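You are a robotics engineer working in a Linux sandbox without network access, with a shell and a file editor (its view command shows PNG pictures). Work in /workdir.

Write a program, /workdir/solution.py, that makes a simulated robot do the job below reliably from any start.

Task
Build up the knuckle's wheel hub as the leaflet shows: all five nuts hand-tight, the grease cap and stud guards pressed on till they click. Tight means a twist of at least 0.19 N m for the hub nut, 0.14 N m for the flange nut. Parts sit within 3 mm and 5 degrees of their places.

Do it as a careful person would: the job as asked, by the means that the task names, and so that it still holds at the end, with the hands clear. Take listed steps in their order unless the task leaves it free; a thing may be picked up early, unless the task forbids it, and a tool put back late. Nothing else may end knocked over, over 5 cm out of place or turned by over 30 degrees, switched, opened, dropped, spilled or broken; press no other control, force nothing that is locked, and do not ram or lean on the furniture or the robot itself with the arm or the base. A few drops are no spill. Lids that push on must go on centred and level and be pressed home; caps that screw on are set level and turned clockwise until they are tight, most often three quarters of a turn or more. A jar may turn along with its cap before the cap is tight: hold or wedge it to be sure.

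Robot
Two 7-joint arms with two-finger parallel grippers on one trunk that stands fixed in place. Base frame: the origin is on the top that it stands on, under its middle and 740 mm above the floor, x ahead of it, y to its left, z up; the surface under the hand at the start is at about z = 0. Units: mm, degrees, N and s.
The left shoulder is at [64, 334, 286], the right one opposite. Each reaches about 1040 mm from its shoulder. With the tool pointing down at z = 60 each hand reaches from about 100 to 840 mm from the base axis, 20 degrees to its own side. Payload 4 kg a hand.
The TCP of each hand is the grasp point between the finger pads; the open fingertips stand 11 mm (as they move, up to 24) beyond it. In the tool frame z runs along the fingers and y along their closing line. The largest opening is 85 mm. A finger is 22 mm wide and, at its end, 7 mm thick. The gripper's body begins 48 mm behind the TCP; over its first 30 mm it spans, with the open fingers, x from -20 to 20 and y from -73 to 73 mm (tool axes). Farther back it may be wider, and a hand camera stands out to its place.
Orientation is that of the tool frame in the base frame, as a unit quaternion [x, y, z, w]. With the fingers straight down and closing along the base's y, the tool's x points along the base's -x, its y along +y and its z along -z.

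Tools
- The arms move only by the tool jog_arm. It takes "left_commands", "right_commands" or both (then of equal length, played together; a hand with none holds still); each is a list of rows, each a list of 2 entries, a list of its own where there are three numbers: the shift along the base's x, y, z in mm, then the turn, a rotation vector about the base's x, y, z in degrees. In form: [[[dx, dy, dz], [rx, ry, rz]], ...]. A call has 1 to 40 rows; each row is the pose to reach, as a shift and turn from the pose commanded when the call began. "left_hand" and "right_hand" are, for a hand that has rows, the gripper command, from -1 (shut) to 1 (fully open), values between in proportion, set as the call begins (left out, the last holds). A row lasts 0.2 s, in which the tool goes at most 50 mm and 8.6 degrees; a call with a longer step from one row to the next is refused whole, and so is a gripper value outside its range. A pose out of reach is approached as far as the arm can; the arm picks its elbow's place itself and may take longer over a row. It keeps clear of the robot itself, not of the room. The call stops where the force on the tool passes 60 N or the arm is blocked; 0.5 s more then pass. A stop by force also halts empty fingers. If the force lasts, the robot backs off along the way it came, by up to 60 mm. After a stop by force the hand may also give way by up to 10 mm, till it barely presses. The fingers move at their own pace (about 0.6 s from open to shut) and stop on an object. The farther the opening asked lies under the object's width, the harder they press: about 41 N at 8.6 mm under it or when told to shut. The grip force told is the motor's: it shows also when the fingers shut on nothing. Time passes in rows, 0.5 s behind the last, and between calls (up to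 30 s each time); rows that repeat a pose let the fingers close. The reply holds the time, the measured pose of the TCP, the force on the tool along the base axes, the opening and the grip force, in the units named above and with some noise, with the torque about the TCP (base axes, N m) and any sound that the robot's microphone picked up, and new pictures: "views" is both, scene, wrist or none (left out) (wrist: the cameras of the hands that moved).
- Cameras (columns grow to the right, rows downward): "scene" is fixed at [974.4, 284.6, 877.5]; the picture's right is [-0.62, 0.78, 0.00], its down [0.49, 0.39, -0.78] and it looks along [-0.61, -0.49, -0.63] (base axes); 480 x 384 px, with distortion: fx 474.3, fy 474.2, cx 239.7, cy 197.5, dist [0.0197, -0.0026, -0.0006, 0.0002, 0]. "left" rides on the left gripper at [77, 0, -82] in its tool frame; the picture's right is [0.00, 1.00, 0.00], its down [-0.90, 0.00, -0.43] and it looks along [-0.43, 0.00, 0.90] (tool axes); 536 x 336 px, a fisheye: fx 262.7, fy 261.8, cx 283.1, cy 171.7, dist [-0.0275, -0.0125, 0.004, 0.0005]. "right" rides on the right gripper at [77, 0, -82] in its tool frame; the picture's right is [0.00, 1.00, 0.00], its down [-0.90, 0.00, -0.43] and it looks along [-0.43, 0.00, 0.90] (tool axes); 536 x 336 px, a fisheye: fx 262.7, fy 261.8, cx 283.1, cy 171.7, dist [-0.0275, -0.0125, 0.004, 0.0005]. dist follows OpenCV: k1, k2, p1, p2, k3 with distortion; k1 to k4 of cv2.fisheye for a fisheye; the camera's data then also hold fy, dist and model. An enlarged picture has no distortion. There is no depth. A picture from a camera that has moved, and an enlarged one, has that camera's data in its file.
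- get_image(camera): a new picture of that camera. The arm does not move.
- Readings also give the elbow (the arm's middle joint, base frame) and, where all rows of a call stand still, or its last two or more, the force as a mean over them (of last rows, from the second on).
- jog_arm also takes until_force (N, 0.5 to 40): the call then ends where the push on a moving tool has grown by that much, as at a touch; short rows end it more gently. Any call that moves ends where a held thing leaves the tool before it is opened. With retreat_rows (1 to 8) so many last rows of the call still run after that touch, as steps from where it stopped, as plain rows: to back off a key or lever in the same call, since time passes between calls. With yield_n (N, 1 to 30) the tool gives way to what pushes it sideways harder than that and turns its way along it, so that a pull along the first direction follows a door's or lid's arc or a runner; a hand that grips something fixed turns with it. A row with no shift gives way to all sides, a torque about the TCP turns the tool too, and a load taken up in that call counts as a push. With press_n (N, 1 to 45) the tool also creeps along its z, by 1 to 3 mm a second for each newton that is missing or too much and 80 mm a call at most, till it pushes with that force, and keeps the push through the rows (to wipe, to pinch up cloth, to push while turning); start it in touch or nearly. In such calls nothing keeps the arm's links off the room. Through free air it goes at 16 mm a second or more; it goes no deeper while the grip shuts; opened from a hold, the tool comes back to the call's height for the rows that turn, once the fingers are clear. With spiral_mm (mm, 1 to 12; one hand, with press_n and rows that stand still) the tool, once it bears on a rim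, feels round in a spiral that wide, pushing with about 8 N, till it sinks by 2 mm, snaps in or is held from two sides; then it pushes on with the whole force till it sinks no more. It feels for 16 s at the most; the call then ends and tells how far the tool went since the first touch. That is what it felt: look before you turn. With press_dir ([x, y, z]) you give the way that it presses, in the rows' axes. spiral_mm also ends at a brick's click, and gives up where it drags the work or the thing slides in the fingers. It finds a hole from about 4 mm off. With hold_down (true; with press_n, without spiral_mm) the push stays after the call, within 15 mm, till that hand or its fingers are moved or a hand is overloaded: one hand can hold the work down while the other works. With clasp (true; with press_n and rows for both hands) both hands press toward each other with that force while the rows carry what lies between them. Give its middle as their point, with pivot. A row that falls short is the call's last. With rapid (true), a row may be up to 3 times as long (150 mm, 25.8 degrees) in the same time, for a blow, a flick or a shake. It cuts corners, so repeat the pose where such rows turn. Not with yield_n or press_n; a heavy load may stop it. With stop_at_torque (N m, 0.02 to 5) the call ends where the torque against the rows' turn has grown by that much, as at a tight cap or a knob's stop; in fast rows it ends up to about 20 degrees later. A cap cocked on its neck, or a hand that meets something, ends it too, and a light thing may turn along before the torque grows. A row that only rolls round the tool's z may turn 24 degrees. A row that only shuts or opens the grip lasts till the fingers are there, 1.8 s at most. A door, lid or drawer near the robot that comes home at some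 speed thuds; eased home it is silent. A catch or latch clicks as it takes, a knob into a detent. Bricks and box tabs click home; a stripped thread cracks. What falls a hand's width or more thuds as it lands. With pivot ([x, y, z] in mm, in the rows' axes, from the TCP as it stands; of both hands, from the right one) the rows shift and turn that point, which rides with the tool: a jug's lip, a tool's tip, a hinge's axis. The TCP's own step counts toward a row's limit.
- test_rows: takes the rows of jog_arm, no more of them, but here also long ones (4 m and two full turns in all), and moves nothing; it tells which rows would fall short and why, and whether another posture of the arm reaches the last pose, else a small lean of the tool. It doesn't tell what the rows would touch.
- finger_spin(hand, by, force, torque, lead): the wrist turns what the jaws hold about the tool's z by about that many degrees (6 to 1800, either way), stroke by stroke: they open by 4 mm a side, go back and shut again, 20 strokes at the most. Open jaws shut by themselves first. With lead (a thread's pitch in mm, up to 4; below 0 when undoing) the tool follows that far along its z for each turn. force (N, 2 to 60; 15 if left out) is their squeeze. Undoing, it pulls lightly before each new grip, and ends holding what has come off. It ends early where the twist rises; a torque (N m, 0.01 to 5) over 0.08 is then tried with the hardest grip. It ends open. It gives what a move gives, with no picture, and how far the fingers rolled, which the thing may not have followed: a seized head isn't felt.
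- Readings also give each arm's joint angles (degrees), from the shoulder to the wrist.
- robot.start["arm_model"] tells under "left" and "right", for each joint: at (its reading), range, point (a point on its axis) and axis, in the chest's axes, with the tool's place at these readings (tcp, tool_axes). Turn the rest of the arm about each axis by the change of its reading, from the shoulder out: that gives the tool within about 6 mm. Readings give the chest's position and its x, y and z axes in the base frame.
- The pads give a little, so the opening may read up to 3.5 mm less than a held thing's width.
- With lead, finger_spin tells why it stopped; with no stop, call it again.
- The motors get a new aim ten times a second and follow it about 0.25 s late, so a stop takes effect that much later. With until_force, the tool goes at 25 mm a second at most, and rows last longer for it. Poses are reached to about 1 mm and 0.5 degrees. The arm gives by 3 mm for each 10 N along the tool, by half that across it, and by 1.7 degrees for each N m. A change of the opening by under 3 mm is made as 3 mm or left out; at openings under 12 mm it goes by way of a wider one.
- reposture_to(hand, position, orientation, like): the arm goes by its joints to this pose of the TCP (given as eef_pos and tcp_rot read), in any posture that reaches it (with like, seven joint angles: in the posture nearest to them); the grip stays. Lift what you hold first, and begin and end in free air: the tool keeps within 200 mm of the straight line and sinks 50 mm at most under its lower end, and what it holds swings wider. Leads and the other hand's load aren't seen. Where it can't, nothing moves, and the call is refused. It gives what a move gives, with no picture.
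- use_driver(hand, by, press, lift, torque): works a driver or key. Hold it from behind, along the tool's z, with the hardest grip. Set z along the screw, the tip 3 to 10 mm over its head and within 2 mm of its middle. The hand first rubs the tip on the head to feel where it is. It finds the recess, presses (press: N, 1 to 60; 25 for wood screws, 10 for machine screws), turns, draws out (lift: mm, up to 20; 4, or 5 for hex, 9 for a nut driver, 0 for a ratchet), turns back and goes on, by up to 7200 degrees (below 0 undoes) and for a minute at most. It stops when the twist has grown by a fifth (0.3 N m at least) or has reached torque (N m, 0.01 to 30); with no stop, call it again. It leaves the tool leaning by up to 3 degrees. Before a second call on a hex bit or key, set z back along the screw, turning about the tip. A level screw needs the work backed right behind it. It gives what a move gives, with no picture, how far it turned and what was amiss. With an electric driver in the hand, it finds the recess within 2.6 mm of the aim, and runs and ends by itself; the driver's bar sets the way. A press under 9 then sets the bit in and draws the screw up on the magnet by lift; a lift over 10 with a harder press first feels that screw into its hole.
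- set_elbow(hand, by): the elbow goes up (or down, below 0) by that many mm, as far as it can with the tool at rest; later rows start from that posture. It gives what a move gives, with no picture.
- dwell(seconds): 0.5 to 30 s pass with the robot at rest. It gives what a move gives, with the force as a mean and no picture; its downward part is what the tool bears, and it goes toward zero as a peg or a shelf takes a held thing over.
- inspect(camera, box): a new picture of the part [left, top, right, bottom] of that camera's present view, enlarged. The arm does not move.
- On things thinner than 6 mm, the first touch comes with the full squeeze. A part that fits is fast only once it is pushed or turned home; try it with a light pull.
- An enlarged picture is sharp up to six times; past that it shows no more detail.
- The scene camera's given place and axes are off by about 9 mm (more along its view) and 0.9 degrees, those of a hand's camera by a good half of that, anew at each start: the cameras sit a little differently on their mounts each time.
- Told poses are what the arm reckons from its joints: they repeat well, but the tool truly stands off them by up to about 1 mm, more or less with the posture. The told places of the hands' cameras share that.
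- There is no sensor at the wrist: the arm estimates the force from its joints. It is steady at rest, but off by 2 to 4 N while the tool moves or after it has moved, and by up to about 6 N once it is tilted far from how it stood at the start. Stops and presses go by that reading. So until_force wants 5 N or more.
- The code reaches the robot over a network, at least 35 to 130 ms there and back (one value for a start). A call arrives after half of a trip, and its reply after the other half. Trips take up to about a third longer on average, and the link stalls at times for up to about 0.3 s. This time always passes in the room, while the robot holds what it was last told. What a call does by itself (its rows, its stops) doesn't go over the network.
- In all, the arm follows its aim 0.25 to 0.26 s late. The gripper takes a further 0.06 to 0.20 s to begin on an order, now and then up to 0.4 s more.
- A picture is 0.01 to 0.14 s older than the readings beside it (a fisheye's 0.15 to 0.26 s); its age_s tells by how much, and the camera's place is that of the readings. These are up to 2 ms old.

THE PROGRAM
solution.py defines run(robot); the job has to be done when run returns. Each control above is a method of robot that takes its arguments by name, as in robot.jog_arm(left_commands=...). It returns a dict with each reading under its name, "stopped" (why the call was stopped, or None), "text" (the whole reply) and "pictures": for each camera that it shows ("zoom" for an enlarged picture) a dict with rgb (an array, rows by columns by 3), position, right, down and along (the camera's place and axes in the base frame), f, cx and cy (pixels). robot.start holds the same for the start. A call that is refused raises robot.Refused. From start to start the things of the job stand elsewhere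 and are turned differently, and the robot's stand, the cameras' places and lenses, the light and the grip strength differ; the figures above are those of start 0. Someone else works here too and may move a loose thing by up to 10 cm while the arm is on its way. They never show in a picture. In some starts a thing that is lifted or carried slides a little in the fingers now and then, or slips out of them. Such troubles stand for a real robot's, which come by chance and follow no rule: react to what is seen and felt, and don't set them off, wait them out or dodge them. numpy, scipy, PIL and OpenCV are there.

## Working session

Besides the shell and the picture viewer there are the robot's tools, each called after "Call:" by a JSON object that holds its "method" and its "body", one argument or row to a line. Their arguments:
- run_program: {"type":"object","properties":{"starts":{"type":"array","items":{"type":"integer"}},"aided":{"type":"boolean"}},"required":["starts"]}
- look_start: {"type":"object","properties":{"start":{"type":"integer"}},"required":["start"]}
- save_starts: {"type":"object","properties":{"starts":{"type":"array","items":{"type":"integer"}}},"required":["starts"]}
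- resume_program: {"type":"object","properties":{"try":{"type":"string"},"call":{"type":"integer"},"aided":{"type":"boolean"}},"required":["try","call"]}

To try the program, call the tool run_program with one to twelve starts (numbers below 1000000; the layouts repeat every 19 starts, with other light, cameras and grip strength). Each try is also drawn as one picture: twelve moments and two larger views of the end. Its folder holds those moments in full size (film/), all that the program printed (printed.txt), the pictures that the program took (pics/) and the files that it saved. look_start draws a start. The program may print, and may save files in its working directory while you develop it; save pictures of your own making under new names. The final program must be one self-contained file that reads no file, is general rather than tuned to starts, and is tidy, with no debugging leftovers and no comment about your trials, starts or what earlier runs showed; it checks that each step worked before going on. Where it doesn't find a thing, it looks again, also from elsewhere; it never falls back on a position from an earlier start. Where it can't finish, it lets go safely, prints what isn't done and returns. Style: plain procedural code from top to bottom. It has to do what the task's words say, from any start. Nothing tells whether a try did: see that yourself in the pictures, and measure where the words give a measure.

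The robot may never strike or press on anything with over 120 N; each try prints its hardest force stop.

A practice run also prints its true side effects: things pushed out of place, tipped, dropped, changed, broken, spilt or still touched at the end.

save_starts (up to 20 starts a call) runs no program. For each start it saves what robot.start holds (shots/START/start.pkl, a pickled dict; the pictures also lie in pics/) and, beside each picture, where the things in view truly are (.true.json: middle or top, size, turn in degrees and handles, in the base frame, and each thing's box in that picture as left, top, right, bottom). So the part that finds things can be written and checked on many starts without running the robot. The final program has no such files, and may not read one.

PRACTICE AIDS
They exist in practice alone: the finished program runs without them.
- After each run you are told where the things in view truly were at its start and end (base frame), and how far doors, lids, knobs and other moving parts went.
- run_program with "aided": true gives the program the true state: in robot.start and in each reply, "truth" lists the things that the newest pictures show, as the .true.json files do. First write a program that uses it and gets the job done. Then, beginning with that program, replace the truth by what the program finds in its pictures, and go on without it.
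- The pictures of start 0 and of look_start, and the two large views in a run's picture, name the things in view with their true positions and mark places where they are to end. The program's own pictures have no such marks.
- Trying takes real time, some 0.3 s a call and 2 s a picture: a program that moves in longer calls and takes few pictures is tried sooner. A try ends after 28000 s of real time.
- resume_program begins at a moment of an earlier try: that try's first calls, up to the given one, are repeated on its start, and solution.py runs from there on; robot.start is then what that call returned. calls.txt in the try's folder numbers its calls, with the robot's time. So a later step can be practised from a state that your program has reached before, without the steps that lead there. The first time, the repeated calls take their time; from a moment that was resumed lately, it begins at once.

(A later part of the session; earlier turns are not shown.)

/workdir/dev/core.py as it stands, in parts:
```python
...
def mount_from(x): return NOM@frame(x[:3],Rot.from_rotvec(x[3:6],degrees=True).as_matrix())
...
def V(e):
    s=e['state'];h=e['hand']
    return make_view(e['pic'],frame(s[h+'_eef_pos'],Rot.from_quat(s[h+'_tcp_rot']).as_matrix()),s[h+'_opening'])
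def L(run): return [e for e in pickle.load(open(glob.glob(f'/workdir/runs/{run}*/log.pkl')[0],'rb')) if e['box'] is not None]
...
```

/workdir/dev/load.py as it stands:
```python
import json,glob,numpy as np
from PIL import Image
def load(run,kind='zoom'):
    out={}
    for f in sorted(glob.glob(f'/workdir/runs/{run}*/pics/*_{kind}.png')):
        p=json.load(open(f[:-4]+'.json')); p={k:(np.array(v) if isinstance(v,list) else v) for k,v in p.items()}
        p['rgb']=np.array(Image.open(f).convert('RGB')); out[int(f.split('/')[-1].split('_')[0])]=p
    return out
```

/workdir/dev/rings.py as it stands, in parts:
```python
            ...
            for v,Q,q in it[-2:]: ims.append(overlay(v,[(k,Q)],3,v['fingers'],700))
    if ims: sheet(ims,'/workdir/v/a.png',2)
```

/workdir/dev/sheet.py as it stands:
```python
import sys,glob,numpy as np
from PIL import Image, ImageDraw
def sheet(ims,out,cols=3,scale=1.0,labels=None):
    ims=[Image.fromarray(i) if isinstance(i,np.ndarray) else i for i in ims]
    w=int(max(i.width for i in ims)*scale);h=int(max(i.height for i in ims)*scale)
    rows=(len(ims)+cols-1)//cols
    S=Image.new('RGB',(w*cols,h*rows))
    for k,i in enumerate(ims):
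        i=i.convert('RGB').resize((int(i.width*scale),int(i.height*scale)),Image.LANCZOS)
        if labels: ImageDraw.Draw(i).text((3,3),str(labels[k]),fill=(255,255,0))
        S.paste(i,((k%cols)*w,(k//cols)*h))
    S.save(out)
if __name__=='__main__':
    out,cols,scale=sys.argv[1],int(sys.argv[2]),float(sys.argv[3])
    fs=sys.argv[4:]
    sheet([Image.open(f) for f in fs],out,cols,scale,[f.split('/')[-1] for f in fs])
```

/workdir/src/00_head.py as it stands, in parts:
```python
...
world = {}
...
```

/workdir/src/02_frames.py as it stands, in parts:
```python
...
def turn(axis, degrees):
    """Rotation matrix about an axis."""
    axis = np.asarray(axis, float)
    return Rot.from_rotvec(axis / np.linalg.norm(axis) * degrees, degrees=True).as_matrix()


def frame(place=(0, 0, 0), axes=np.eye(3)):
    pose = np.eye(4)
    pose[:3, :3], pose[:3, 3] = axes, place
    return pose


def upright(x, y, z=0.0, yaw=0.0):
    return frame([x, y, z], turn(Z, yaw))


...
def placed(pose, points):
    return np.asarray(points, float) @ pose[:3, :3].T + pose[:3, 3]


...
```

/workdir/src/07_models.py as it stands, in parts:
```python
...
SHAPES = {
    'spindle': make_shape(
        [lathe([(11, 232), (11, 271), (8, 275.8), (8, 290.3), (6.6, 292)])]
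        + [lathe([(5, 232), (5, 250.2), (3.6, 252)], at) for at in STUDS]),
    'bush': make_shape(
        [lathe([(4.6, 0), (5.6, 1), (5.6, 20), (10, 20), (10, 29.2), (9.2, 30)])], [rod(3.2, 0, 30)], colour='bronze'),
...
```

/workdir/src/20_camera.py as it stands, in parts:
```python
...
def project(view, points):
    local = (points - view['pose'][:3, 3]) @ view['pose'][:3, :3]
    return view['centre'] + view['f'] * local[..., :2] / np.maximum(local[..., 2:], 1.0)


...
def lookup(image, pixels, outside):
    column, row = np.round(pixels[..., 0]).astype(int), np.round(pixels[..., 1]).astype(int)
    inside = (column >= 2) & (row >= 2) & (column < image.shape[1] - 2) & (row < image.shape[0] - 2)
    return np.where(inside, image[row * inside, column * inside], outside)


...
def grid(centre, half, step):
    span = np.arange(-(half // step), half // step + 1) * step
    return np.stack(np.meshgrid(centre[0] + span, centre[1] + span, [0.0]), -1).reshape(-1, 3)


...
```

```bash
cd /workdir && ls start0 start0/pics shots/0 shots/0/pics runs v | head -120; cat shots/0/pics/000_scene.true.json | head -c 5000
```

```text
runs:
002_start1
003_start1
004_start1
005_start1
006_start1
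007_start1
008_start1
009_start1
010_start1
011_start1
012_start1
013_start0
013_start1
013_start11
013_start12
013_start2
013_start6
013_start8
013_start9

shots/0:
pics
start.pkl

shots/0/pics:
000_left.json
000_left.png
000_left.true.json
000_right.json
000_right.png
000_right.true.json
000_scene.json
000_scene.png
000_scene.true.json

start0:
pics

start0/pics:
000_left.json
000_left.png
000_right.json
000_right.png
000_scene.json
000_scene.png

v:
a.png
b.png
scenes_a.png
scenes_b.png
{"time_s": 0.0, "things": [{"name": "splash shield", "centre": [198.0, -703.0, 8.0], "size": [168.0, 168.0, 16.0], "yaw": -178.0, "tilt": 0, "foot_top_z": [0.0, 16.0], "box": [112, 146, 166, 186]}, {"name": "bearing unit", "centre": [407.0, -584.0, 24.0], "size": [110.0, 96.0, 48.0], "yaw": 10.0, "tilt": 0, "foot_top_z": [0.0, 48.0], "box": [83, 194, 134, 227]}, {"name": "grease seal", "centre": [415.0, -385.0, 4.0], "size": [57.0, 57.0, 8.0], "yaw": -122.0, "tilt": 0, "foot_top_z": [0.0, 8.0], "box": [148, 241, 170, 259]}, {"name": "wheel hub", "centre": [144.0, -14.0, 38.0], "size": [91.0, 91.0, 76.0], "yaw": 0.0, "tilt": 0, "foot_top_z": [0.0, 76.0], "box": [318, 222, 365, 263]}, {"name": "hub washer", "centre": [215.0, 85.0, 14.0], "size": [32.0, 32.0, 3.0], "yaw": 90.0, "tilt": 0, "foot_top_z": [12.0, 15.0], "box": [355, 286, 370, 297]}, {"name": "guide bush", "centre": [215.0, -68.0, 13.0], "size": [20.0, 20.0, 30.0], "yaw": 42.0, "tilt": 79, "foot_top_z": [-2.0, 27.0], "box": [301, 257, 313, 264]}, {"name": "guide bush", "centre": [430.0, -90.0, 15.0], "size": [20.0, 20.0, 30.0], "yaw": 27.0, "tilt": 0, "foot_top_z": [0.0, 30.0], "box": [243, 303, 252, 316]}, {"name": "speed sensor", "centre": [233.0, -256.0, 29.0], "size": [16.0, 16.0, 38.0], "yaw": 48.0, "tilt": 0, "foot_top_z":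 [10.0, 48.0]}, {"name": "flange nut", "centre": [410.0, 57.0, 7.0], "size": [21.0, 21.0, 13.0], "yaw": -166.0, "tilt": 0, "foot_top_z": [0.0, 13.0], "box": [303, 337, 313, 349]}, {"name": "flange nut", "centre": [65.0, 47.0, 7.0], "size": [21.0, 21.0, 13.0], "yaw": -114.0, "tilt": 0, "foot_top_z": [0.0, 13.0], "box": [370, 246, 379, 255]}, {"name": "flange nut", "centre": [283.0, 83.0, 7.0], "size": [21.0, 21.0, 13.0], "yaw": 135.0, "tilt": 0, "foot_top_z": [0.0, 13.0], "box": [342, 306, 352, 317]}, {"name": "flange nut", "centre": [229.0, 162.0, 7.0], "size": [21.0, 21.0, 13.0], "yaw": -125.0, "tilt": 0, "foot_top_z": [0.0, 13.0], "box": [385, 309, 395, 320]}, {"name": "hub nut", "centre": [91.0, -177.0, 7.0], "size": [24.0, 28.0, 13.0], "yaw": 164.0, "tilt": 0, "foot_top_z": [0.0, 13.0], "box": [292, 214, 302, 224]}, {"name": "grease cap", "centre": [166.0, 154.0, 12.0], "size": [43.0, 43.0, 24.0], "yaw": 96.0, "tilt": 0, "foot_top_z": [0.0, 24.0], "box": [388, 284, 409, 304]}, {"name": "stud guard", "centre": [406.0, -228.0, 13.0], "size": [17.0, 17.0, 26.0], "yaw": 37.0, "tilt": 0, "foot_top_z": [0.0, 26.0], "box": [204, 269, 212, 282]}, {"name": "stud guard", "centre": [384.0, -97.0, 13.0], "size": [17.0, 17.0, 26.0], "yaw": -113.0, "tilt": 0, "foot_top_z": [0.0, 26.0], "box": [253, 291, 261, 303]}]}
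```

View /workdir/start0/pics/000_scene.png

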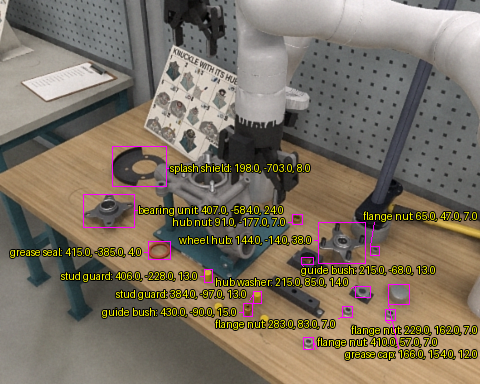

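```bash
cd /workdir && cat > /tmp/a.py <<'E'
exec(open('/workdir/dev/core.py').read())
for s in (0,9):
    E=L(f'013_start{s}') if s!=1 else None
    ims=[e['pic']['rgb'] for e in E if e['tag']=='S']
    sheet(ims,f'/workdir/v/s{s}.png',4,0.8,list(range(len(ims))))
E
python3 /tmp/a.py
```

```text
(no output)
```

View /workdir/v/s0.png

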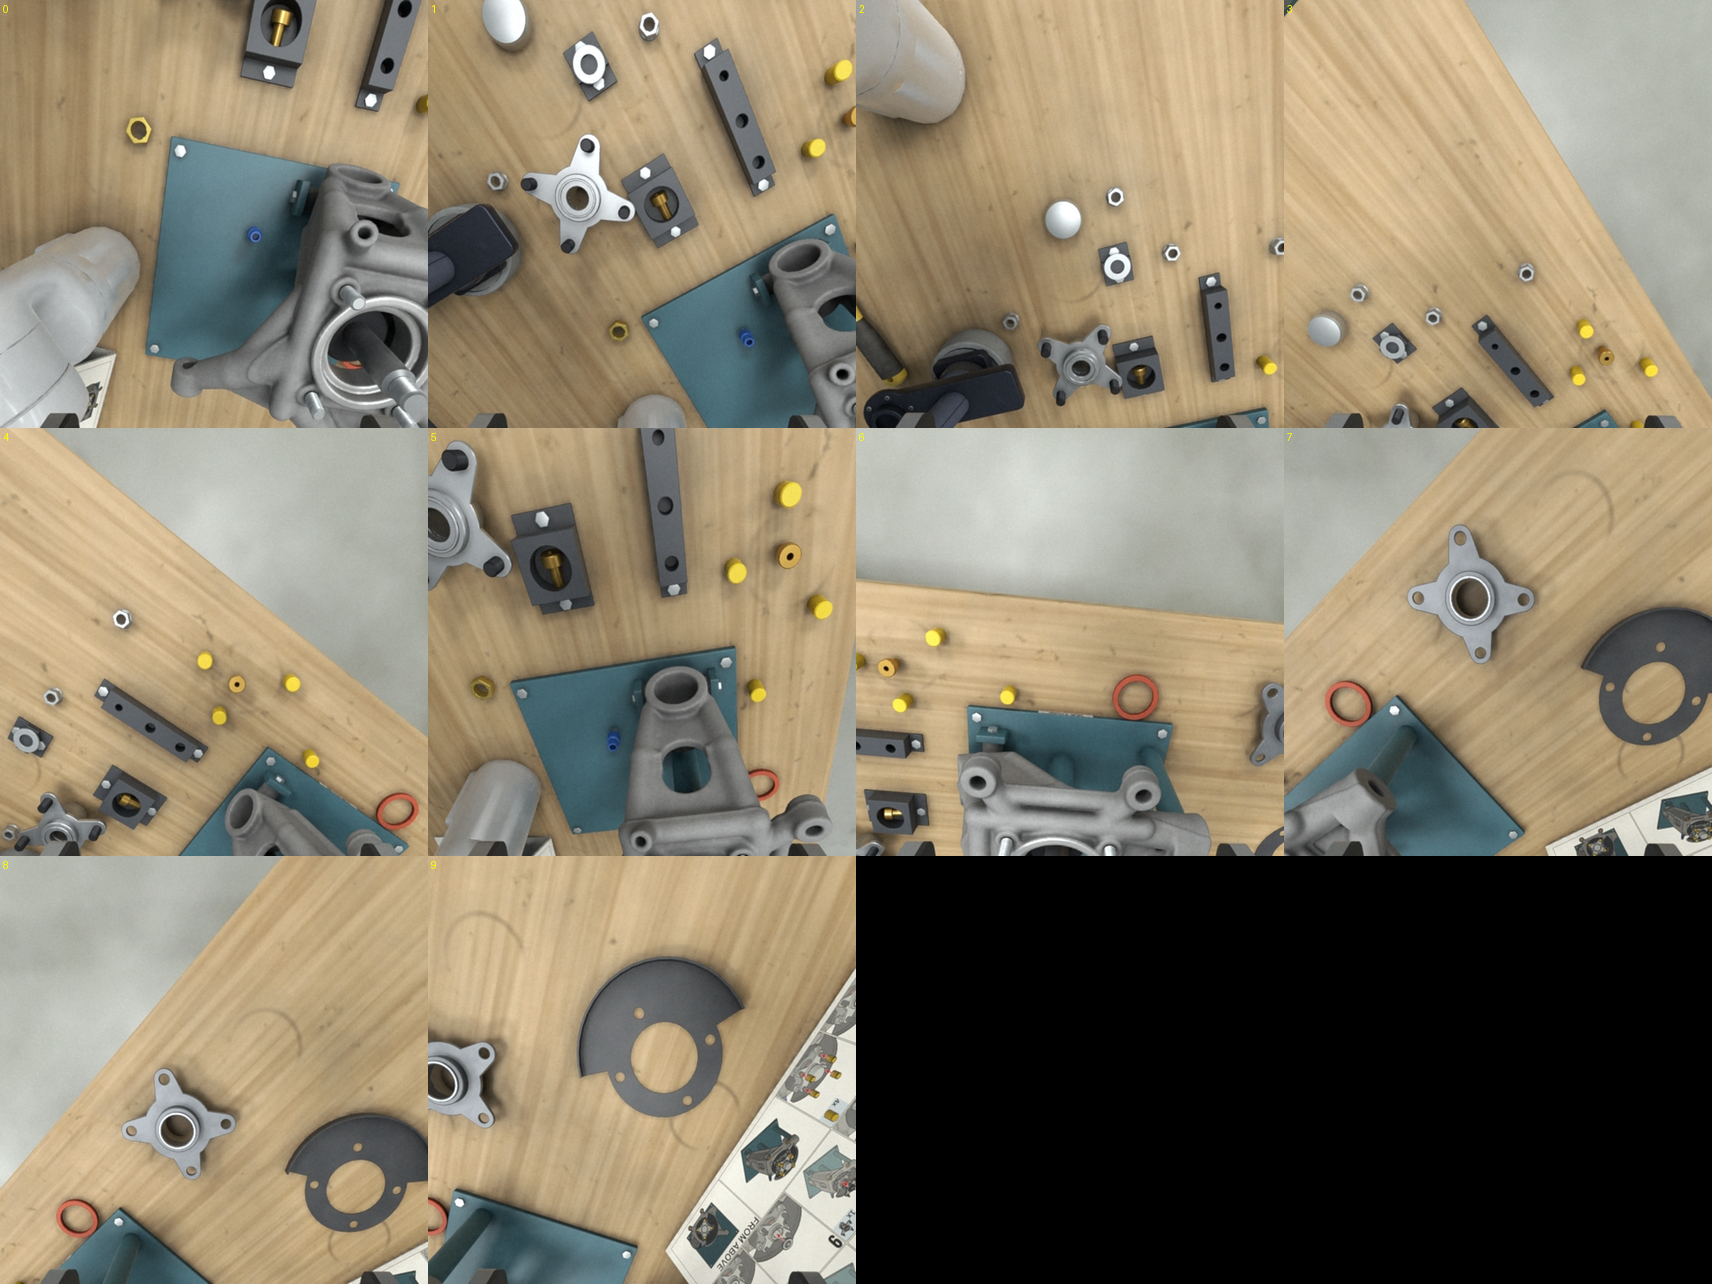

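View /workdir/v/s9.png

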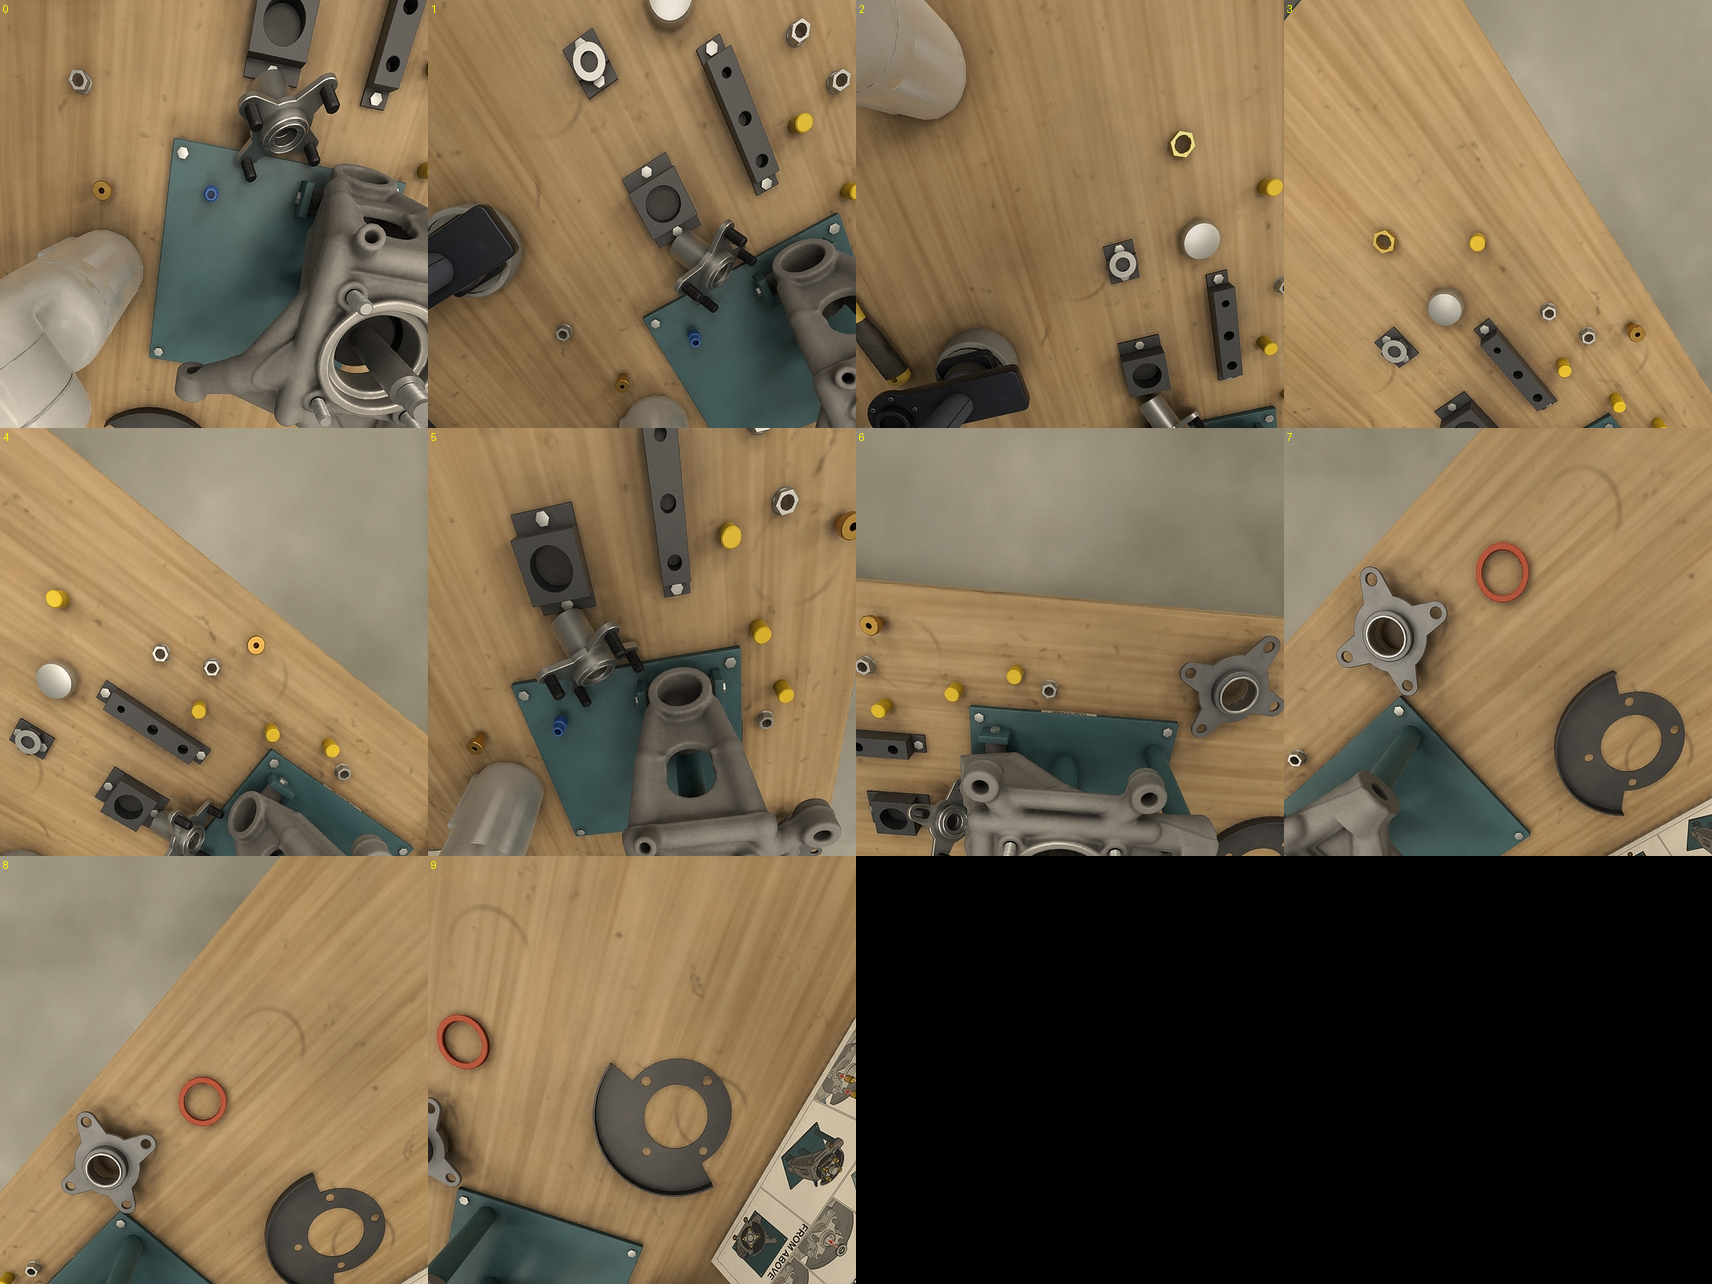

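```bash
cd /workdir && cat > /tmp/a.py <<'E'
import json
for s in range(19):
    T=json.load(open(f'/workdir/shots/{s}/pics/000_scene.true.json'))['things']
    ab={'splash shield':'Sh','bearing unit':'Be','grease seal':'Se','wheel hub':'Hub','hub washer':'W','guide bush':'B','speed sensor':'S','flange nut':'n','hub nut':'N','grease cap':'C','stud guard':'g'}
    print(s,' '.join(f"{ab.get(t['name'],t['name'])}({t['centre'][0]:.0f},{t['centre'][1]:.0f}"+(f",z{t['foot_top_z'][0]:.0f}" if abs(t['foot_top_z'][0])>1 and t['name']!='hub washer' else '')+(f",T{t['tilt']}" if t['tilt']>1 else '')+")" for t in T))
E
python3 /tmp/a.py
```

```text
0 Sh(198,-703) Be(407,-584) Se(415,-385) Hub(144,-14) W(215,85) B(215,-68,z-2,T79) B(430,-90) S(233,-256,z10) n(410,57) n(65,47) n(283,83) n(229,162) N(91,-177) C(166,154) g(406,-228) g(384,-97)
1 Sh(242,-581) Be(405,-465) Se(410,-659) Hub(409,-74) W(215,85) B(485,-288) B(80,-175) S(195,176) n(158,-145) n(244,10) n(294,-160) n(450,162) N(314,173) C(420,-288) g(281,-61) g(373,92)
2 Sh(217,-626) Be(310,-400) Se(396,-636) Hub(233,-56) W(215,185) B(471,-332) B(479,-217) S(224,87,z-2,T90) n(324,204) n(147,56) n(394,-24) n(443,19) N(48,82) C(84,-101) g(455,103) g(431,-72)
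3 Sh(237,-557) Be(437,-494) Se(380,-749) Hub(155,-88) W(215,85) B(368,-128) B(458,37) S(466,-26) n(450,-30) n(449,-263) n(363,60) n(276,151) N(274,236) C(430,-194) g(389,8) g(358,185)
4 Sh(217,-525) Be(408,-538) Se(254,-824) Hub(155,-77) W(215,85) B(415,-398) B(432,-247) S(176,80) n(330,176) n(301,105) n(404,-135) n(144,7) N(192,20) C(129,137) g(381,-2) g(393,-47)
5 Sh(187,-693) Be(353,-647) Se(241,-545) Hub(130,-139) W(215,85) B(440,167) B(469,-143) S(494,7) n(198,196) n(259,39) n(378,60) n(416,-314) N(273,-144) C(423,-28) g(166,46) g(395,-140)
6 Sh(217,-703) Be(419,-533) Se(466,-699) Hub(215,-65,z4) W(215,85) B(91,-11) B(423,-285) S(130,-127) n(181,-163) n(354,169) n(434,-231) n(496,-240) N(414,116) C(408,-44) g(442,-368) g(459,-164)
7 Sh(307,-697) Be(235,-472) Se(366,-509) Hub(108,-138) W(215,85) B(462,-317) B(256,-128) S(486,11) n(457,-402) n(437,-104) n(462,-245) n(374,-153) N(402,160) C(144,5) g(248,9) g(469,-189)
8 Sh(173,-528) Be(433,-414) Se(447,-559) Hub(263,-30) W(215,135) B(293,166) B(381,142) S(183,-275,z10) n(391,42) n(469,-208) n(459,-138) n(470,134) N(97,236) C(381,254) g(56,-101) g(450,10)
9 Sh(159,-603) Be(438,-487) Se(407,-620) Hub(226,-140,z-29,T53) W(215,85) B(475,-77) B(57,-239) S(173,-221,z10) n(403,5) n(25,-141) n(414,-274) n(425,-53) N(302,193) C(307,90) g(388,127) g(431,-233)
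10 Sh(220,-582) Be(421,-583) Se(263,-753) Hub(163,-148) W(215,85) B(270,35) B(458,30) S(211,52) n(70,-87) n(287,-54) n(396,14) n(460,-291) N(320,222) C(420,-142) g(378,238) g(297,100)
11 Sh(178,-582) Be(375,-564) Se(416,-712) Hub(273,-127,z-29,T54) W(215,85) B(475,-37) B(384,8) S(267,-20,z-2,T90) n(105,-89) n(365,242) n(288,152) n(286,41) N(195,170) C(412,77) g(459,-166) g(421,-257)
12 Sh(225,-552) Be(432,-491) Se(444,-682) Hub(219,34,z-25,T59) W(215,85) B(354,-136) B(144,149) S(205,-283,z10) n(154,-112) n(346,178) n(431,-366) n(468,-273) N(399,77) C(480,-108) g(455,-196) g(394,-185)
13 Sh(225,-696) Be(435,-463) Se(417,-355) Hub(165,-96) W(215,85) B(190,12) B(481,33) S(392,-195) n(277,22) n(483,-33) n(119,69) n(381,154) N(381,-97) C(422,73) g(323,-142) g(424,-56)
14 Sh(218,-541) Be(406,-541) Se(389,-731) Hub(205,-129) W(215,85) B(193,28) B(149,173) S(293,80) n(379,-77) n(121,21) n(348,170) n(371,-155) N(498,21) C(235,225) g(301,-142) g(428,1)
15 Sh(178,-684) Be(336,-484) Se(422,-758) Hub(138,-89) W(215,85) B(480,24) B(400,4) S(329,98) n(405,67) n(129,47) n(401,-356) n(462,131) N(460,-316) C(429,181) g(135,8) g(360,-135)
16 Sh(260,-685) Be(407,-507) Se(436,-731) Hub(339,187) W(215,85) B(387,-84) B(91,-59) S(200,124) n(347,68) n(159,-165) n(374,-24) n(431,-203) N(143,-71) C(251,-150) g(477,-93) g(448,-259)
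17 Sh(193,-532) Be(407,-520) Se(404,-687) Hub(145,49) W(215,135) B(101,-40) B(180,-51) S(222,-75) n(458,-86) n(475,-270) n(367,107) n(404,-202) N(129,184) C(286,261) g(395,-47) g(259,-61)
18 Sh(246,-597) Be(412,-616) Se(433,-471) Hub(81,-125) W(215,85) B(282,16) B(171,17) S(283,-36) n(457,-329) n(379,-46) n(462,-248) n(379,-161) N(111,58) C(319,132) g(445,-134) g(265,-166)
```

```bash
cd /workdir && cat >> dev/core.py <<'E'
NAMES={'splash shield':'shield','bearing unit':'bearing','grease seal':'seal','wheel hub':'hub','hub washer':'washer','guide bush':'bush','speed sensor':'sensor','flange nut':'flange nut','hub nut':'hub nut','grease cap':'cap','stud guard':'guard'}
def true_parts(s):
    out=[]
    for t in json.load(open(f'/workdir/shots/{s%19}/pics/000_scene.true.json'))['things']:
        k=NAMES[t['name']]; R=turn(Z,t['yaw'])
        out.append((k,frame(np.array(t['centre'])-R@SHAPES[k]['middle'],R),t['tilt']))
    return out
def survey_views(s,run='013',tags=('S',)):
    E=[e for e in pickle.load(open(f'/workdir/runs/{run}_start{s}/log.pkl','rb'))]
    world['mount']=E[0]['mount']; world['knuckle']=E[0]['K']
    return [V(e) for e in E if e['tag'] in tags]
E
cat > /tmp/a.py <<'E'
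exec(open('/workdir/dev/core.py').read())
import matplotlib; matplotlib.use('Agg'); import matplotlib.pyplot as plt
fig,ax=plt.subplots(2,2,figsize=(17,14)); ax=ax.ravel()
col={'shield':'k','bearing':'gray','seal':'r','hub':'c','washer':'m','bush':'orange','sensor':'b','flange nut':'g','hub nut':'olive','cap':'purple','guard':'y'}
rng=np.random.default_rng(0)
for s in (0,1,2,6,8,9,11,12):
    vs=survey_views(s); T=true_parts(s); W=[]
    for v in vs:
        t=v['tone']; 
        uv=np.stack(np.meshgrid(np.arange(536),np.arange(536)),-1)
        ray=np.dstack([(uv-v['centre'])/v['f'],np.ones((536,536))])@v['pose'][:3,:3].T
        g=v['pose'][:3,3]-ray*v['pose'][2,3]/ray[...,2:]
        m=(g[...,0]>100)&(g[...,0]<510)
        ch=np.dstack([t[...,0]-t[...,1],t[...,1]-t[...,2],t.mean(2)])
        m2=m&(ch[...,0]+ch[...,1]>np.percentile((ch[...,0]+ch[...,1])[m],60)-.15)
        w=np.median(ch[m2],0); W.append(w)
        d=ch-w
        x=d[m2]; x=x[rng.integers(len(x),size=150)]
        ax[0].plot(x[:,0],x[:,1],'.',c='brown',ms=1); ax[1].plot(x[:,1],x[:,2],'.',c='brown',ms=1);ax[2].plot(x[:,0],x[:,1],'.',c='brown',ms=1)
        for k,P,tilt in T:
            if tilt>1 : continue
            f=placed(P,SHAPES[k]['filling']); u=project(v,f)
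            if u.min()<0 or u.max()>535: continue
            kn=project(v,placed(world['knuckle'],np.array([(x,y,z) for x in(-150,100) for y in (-150,130) for z in (100,230)])))
            if cv2.pointPolygonTest(cv2.convexHull(kn.astype(np.float32)),tuple(u.mean(0)),False)>0: continue
            u=u[rng.integers(len(u),size=25)].round().astype(int); x=d[u[:,1],u[:,0]]
            ax[0].plot(x[:,0],x[:,1],'.',c=col[k],ms=2); ax[1].plot(x[:,1],x[:,2],'.',c=col[k],ms=2)
            if k in('bush','hub nut','guard'): ax[2].plot(x[:,0],x[:,1],'.',c=col[k] if k!='hub nut' else 'g',ms=3);ax[3].plot(x[:,0],x[:,2],'.',c=col[k] if k!='hub nut' else 'g',ms=3)
    print(s,np.median(W,0),np.std(W,0))
for a in ax:a.grid()
plt.tight_layout();plt.savefig('/workdir/v/a.png',dpi=80)
E
python3 /tmp/a.py
```

```text
Traceback (most recent call last):
  File "/tmp/a.py", line 2, in <module>
    import matplotlib; matplotlib.use('Agg'); import matplotlib.pyplot as plt
    ^^^^^^^^^^^^^^^^^
ModuleNotFoundError: No module named 'matplotlib'
```

```bash
cd /workdir && cat > dev/plot.py <<'E'
import numpy as np,cv2
class Plot:
    def __init__(s,xr,yr,size=700,step=None):
        s.xr,s.yr,s.n=xr,yr,size; s.im=np.full((size,size,3),255,np.uint8)
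        sx=step or 10**np.floor(np.log10((xr[1]-xr[0])/2)); sy=step or 10**np.floor(np.log10((yr[1]-yr[0])/2))
        if (xr[1]-xr[0])/sx<5: sx/=5
        if (yr[1]-yr[0])/sy<5: sy/=5
        for x in np.arange(np.ceil(xr[0]/sx),xr[1]/sx)*sx:
            u=s.px(x,yr[0])[0]; s.im[:,min(u,size-1)]=220; cv2.putText(s.im,'%.3g'%round(x,6),(int(u),size-4),0,.35,(0,0,0))
        for y in np.arange(np.ceil(yr[0]/sy),yr[1]/sy)*sy:
            v=s.px(xr[0],y)[1]; s.im[min(v,size-1)]=220; cv2.putText(s.im,'%.3g'%round(y,6),(2,int(v)),0,.35,(0,0,0))
    def px(s,x,y): return ((np.asarray(x)-s.xr[0])/(s.xr[1]-s.xr[0])*s.n).astype(int),((s.yr[1]-np.asarray(y))/(s.yr[1]-s.yr[0])*s.n).astype(int)
    def dots(s,x,y,c,r=1):
        u,v=s.px(np.atleast_1d(x),np.atleast_1d(y)); m=(u>=0)&(v>=0)&(u<s.n-r)&(v<s.n-r)
        for i in range(r):
            for j in range(r): s.im[v[m]+i,u[m]+j]=c
E
cd /workdir && python3 - <<'E'
s=open('/tmp/a.py').read()
s=s.replace("import matplotlib; matplotlib.use('Agg'); import matplotlib.pyplot as plt","from plot import Plot")
s=s.replace("fig,ax=plt.subplots(2,2,figsize=(17,14)); ax=ax.ravel()","ax=[Plot((-1,1),(-1.2,1.2)),Plot((-1.2,1.2),(-1.6,.8)),Plot((-.3,.4),(-.3,1.1)),Plot((-.3,.4),(-1.4,.6))]")
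s=s.replace("""col={'shield':'k','bearing':'gray','seal':'r','hub':'c','washer':'m','bush':'orange','sensor':'b','flange nut':'g','hub nut':'olive','cap':'purple','guard':'y'}""","""col={'shield':(0,0,0),'bearing':(128,128,128),'seal':(255,0,0),'hub':(0,200,200),'washer':(255,0,255),'bush':(255,120,0),'sensor':(0,0,255),'flange nut':(0,100,0),'hub nut':(0,200,0),'cap':(120,0,160),'guard':(220,200,0)}""")
import re
s=re.sub(r"\.plot\((x\[:,\d\]),(x\[:,\d\]),'\.',c='brown',ms=1\)",r".dots(\1,\2,(120,60,20))",s)
s=re.sub(r"\.plot\((x\[:,\d\]),(x\[:,\d\]),'\.',c=col\[k\][^)]*\)",r".dots(\1,\2,col[k],2)",s)
s=s.replace("for a in ax:a.grid()\nplt.tight_layout();plt.savefig('/workdir/v/a.png',dpi=80)","sheet([a.im for a in ax],'/workdir/v/a.png',2)")
open('/tmp/a.py','w').write(s)
E
python3 /tmp/a.py
```

```text
0 [0.12 0.23 5.17] [0.01 0.03 0.05]
1 [0.14 0.22 4.98] [0.03 0.06 0.11]
2 [0.15 0.22 5.01] [0.04 0.07 0.07]
6 [0.13 0.25 5.15] [0.03 0.06 0.05]
8 [0.15 0.23 4.99] [0.04 0.07 0.05]
9 [0.19 0.33 4.94] [0.04 0.07 0.07]
11 [0.13 0.26 5.15] [0.04 0.06 0.09]
12 [0.17 0.25 5.1 ] [0.03 0.06 0.06]
```

View /workdir/v/a.png

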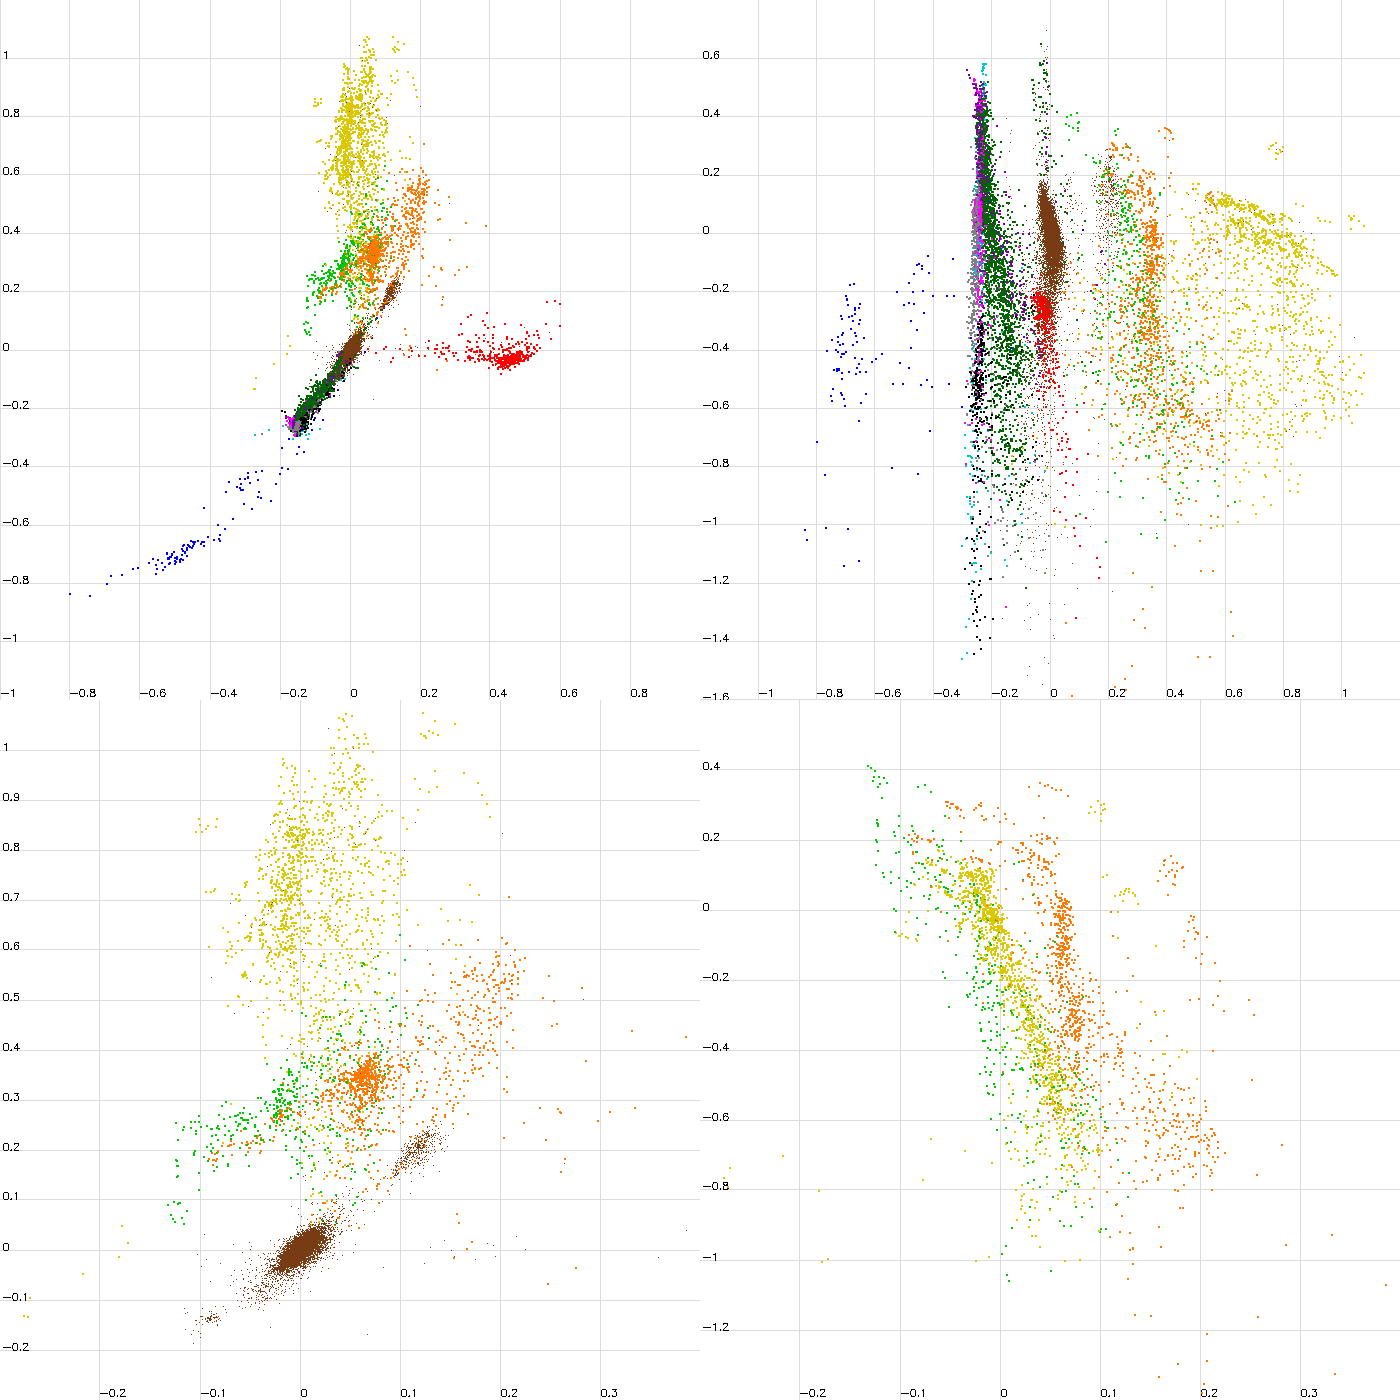

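```bash
cd /workdir && cat > /tmp/a.py <<'E'
exec(open('/workdir/dev/core.py').read())
# space carving with wood / teal / floor as background
from plot import Plot
gx,gy,gz=np.arange(-200,130,3.),np.arange(-180,170,3.),np.arange(14,240,6.)
G=np.stack(np.meshgrid(gx,gy,gz,indexing='ij'),-1).reshape(-1,3); votes=np.zeros(len(G)); seen=np.zeros(len(G))
allv=[]
for s in (0,1,2,6,8,9,11,12):
    vs=survey_views(s,tags=('S','K','K0')); K=world['knuckle']
    t=vs[-1]['tone'] if s!=2 else vs[9]['tone']; ch=np.dstack([t[...,0]-t[...,1],t[...,1]-t[...,2]]); w=np.median(ch.reshape(-1,2),0)
    allv+=[(v,K,w) for v in vs]
    if s==1: w1,K1=w,K
world["mount"]=mount_from([0.87,5.43,-3.4,-0.53,0.72,-0.43])
for r in ('007','008','009','010','011','012'):
    try: allv+=[(V(e),upright(315,-300),w1) for e in L(r) if e['pic']['rgb'].shape[0]==536 and e['hand']=='right']
    except Exception as ex: print(r,ex)
print(len(allv))
for v,K,w in allv:
    t=v['tone']; d=np.dstack([t[...,0]-t[...,1],t[...,1]-t[...,2]])-w
    bg=((np.abs(d[...,1])<.05)&(np.abs(d[...,0])<.05)&(t.mean(2)>4.6))|((d[...,0]<-.4)&(d[...,1]>-.45))
    bg=cv2.erode(bg.astype(np.uint8),np.ones((5,5)))>0
    P=placed(K,G); front=placed(np.linalg.inv(v['pose']),P)[:,2]>20
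    votes+=lookup(bg,project(v,P),False)&front
occ=(votes<2).reshape(len(gx),len(gy),len(gz)); np.save('/tmp/occ.npy',occ)
ims=[];lab=[]
for k in range(0,len(gz),3):
    p=Plot((-200,150),(-180,170),420,50); i,j=np.nonzero(occ[:,:,k]); p.dots(gx[i],gy[j],(0,0,200),3); ims.append(p.im); lab.append(gz[k])
    cv2.putText(p.im,str(gz[k]),(330,20),0,.6,(200,0,0))
sheet(ims[:12],'/workdir/v/a.png',4)
E
python3 /tmp/a.py
```

```text
219
```

View /workdir/v/a.png

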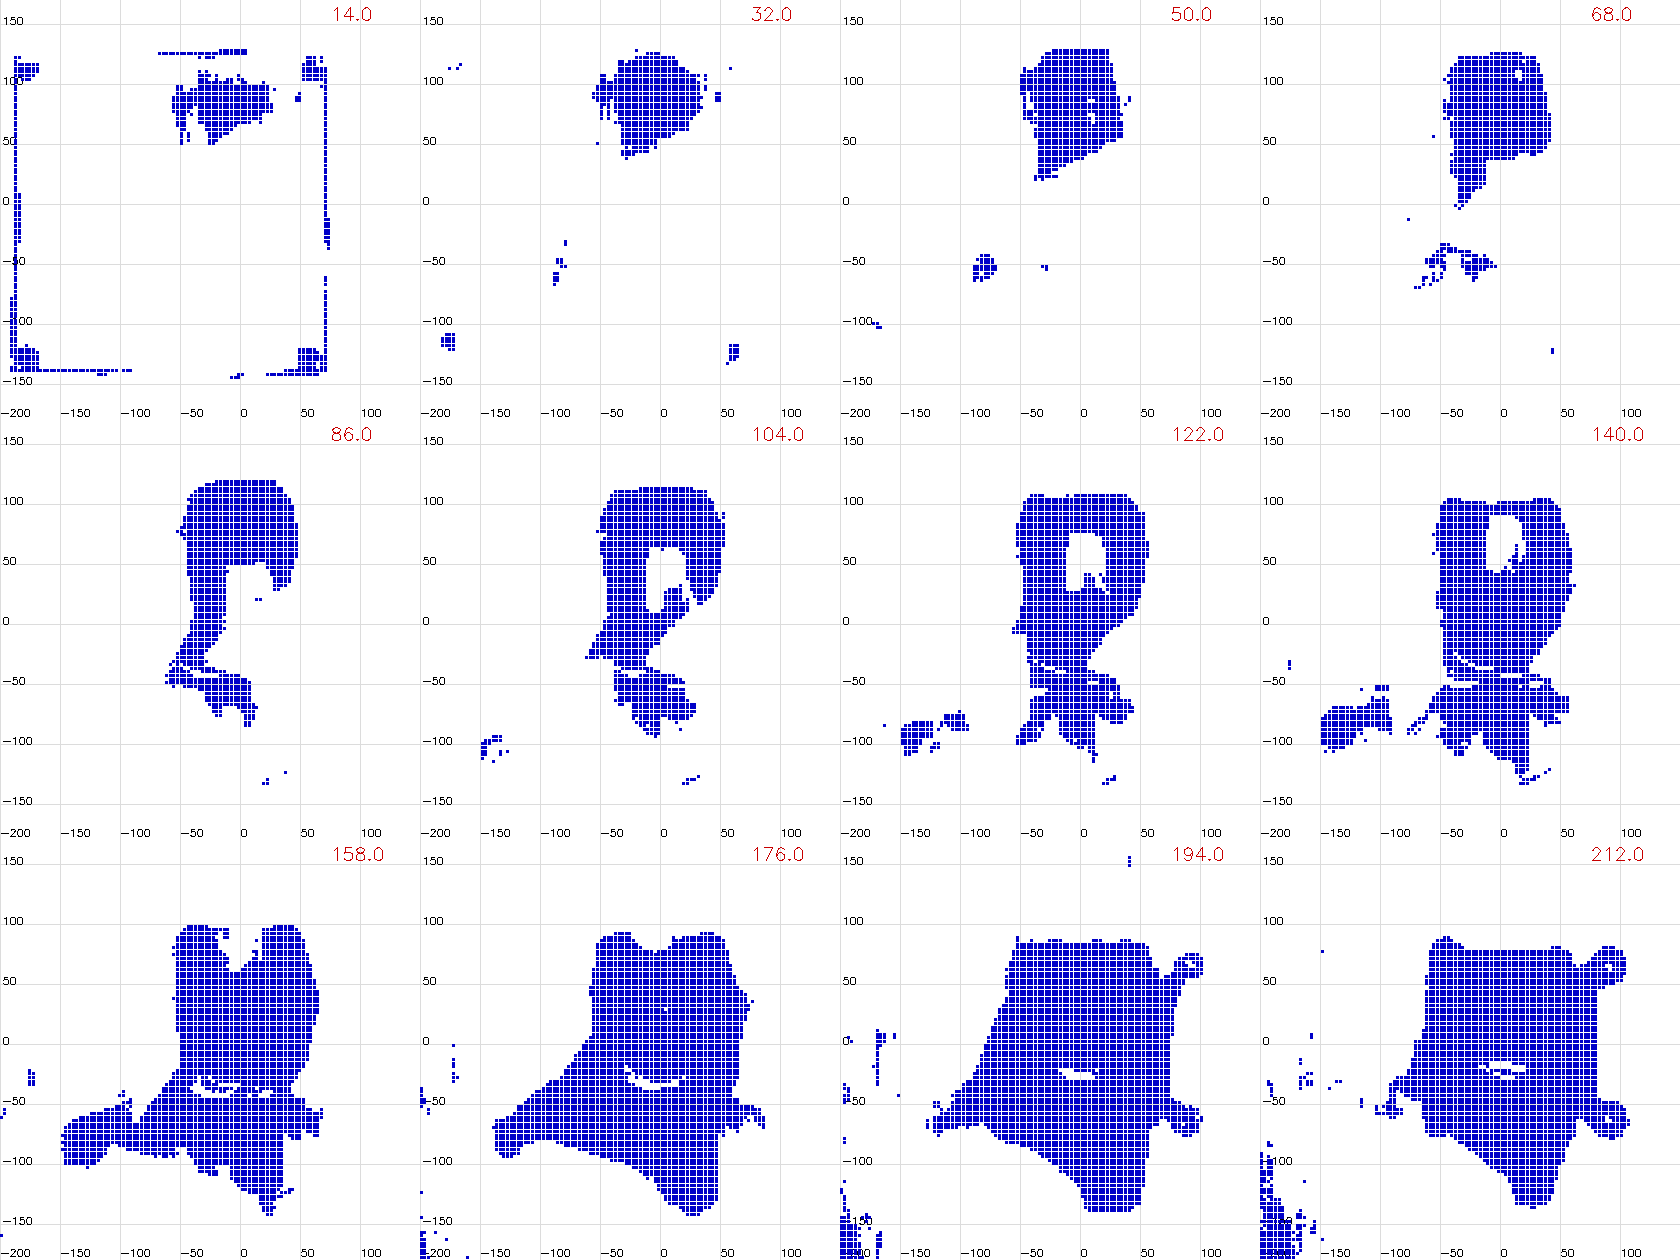

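```bash
cd /workdir && python3 - <<'E'
s=open('/tmp/a.py').read()
s=s.replace("np.arange(-200,130,3.),np.arange(-180,170,3.),np.arange(14,240,6.)","np.arange(-150,200,3.),np.arange(-420,150,3.),np.array([2,10,20,30,45,60,80,100,140,180,230,280.])")
s=s.replace("P=placed(K,G)","P=G").replace("range(0,len(gz),3)","range(len(gz))").replace("Plot((-200,150),(-180,170),420,50)","Plot((-250,350),(-430,170),420,50)").replace("(0,0,200),3)","(0,0,200),2)")
open('/tmp/b.py','w').write(s)
E
python3 /tmp/b.py; cat > /tmp/c.py <<'E'
exec(open('/workdir/dev/core.py').read())
vs=survey_views(6)
from PIL import Image
sc=Image.open('/workdir/shots/6/pics/000_scene.png').crop((280,0,480,300)).resize((400,600),Image.LANCZOS)
sheet([vs[1]['rgb'],vs[2]['rgb'],np.array(sc.convert('RGB'))],'/workdir/v/b.png',3)
E
python3 /tmp/c.py
```

```text
219
```

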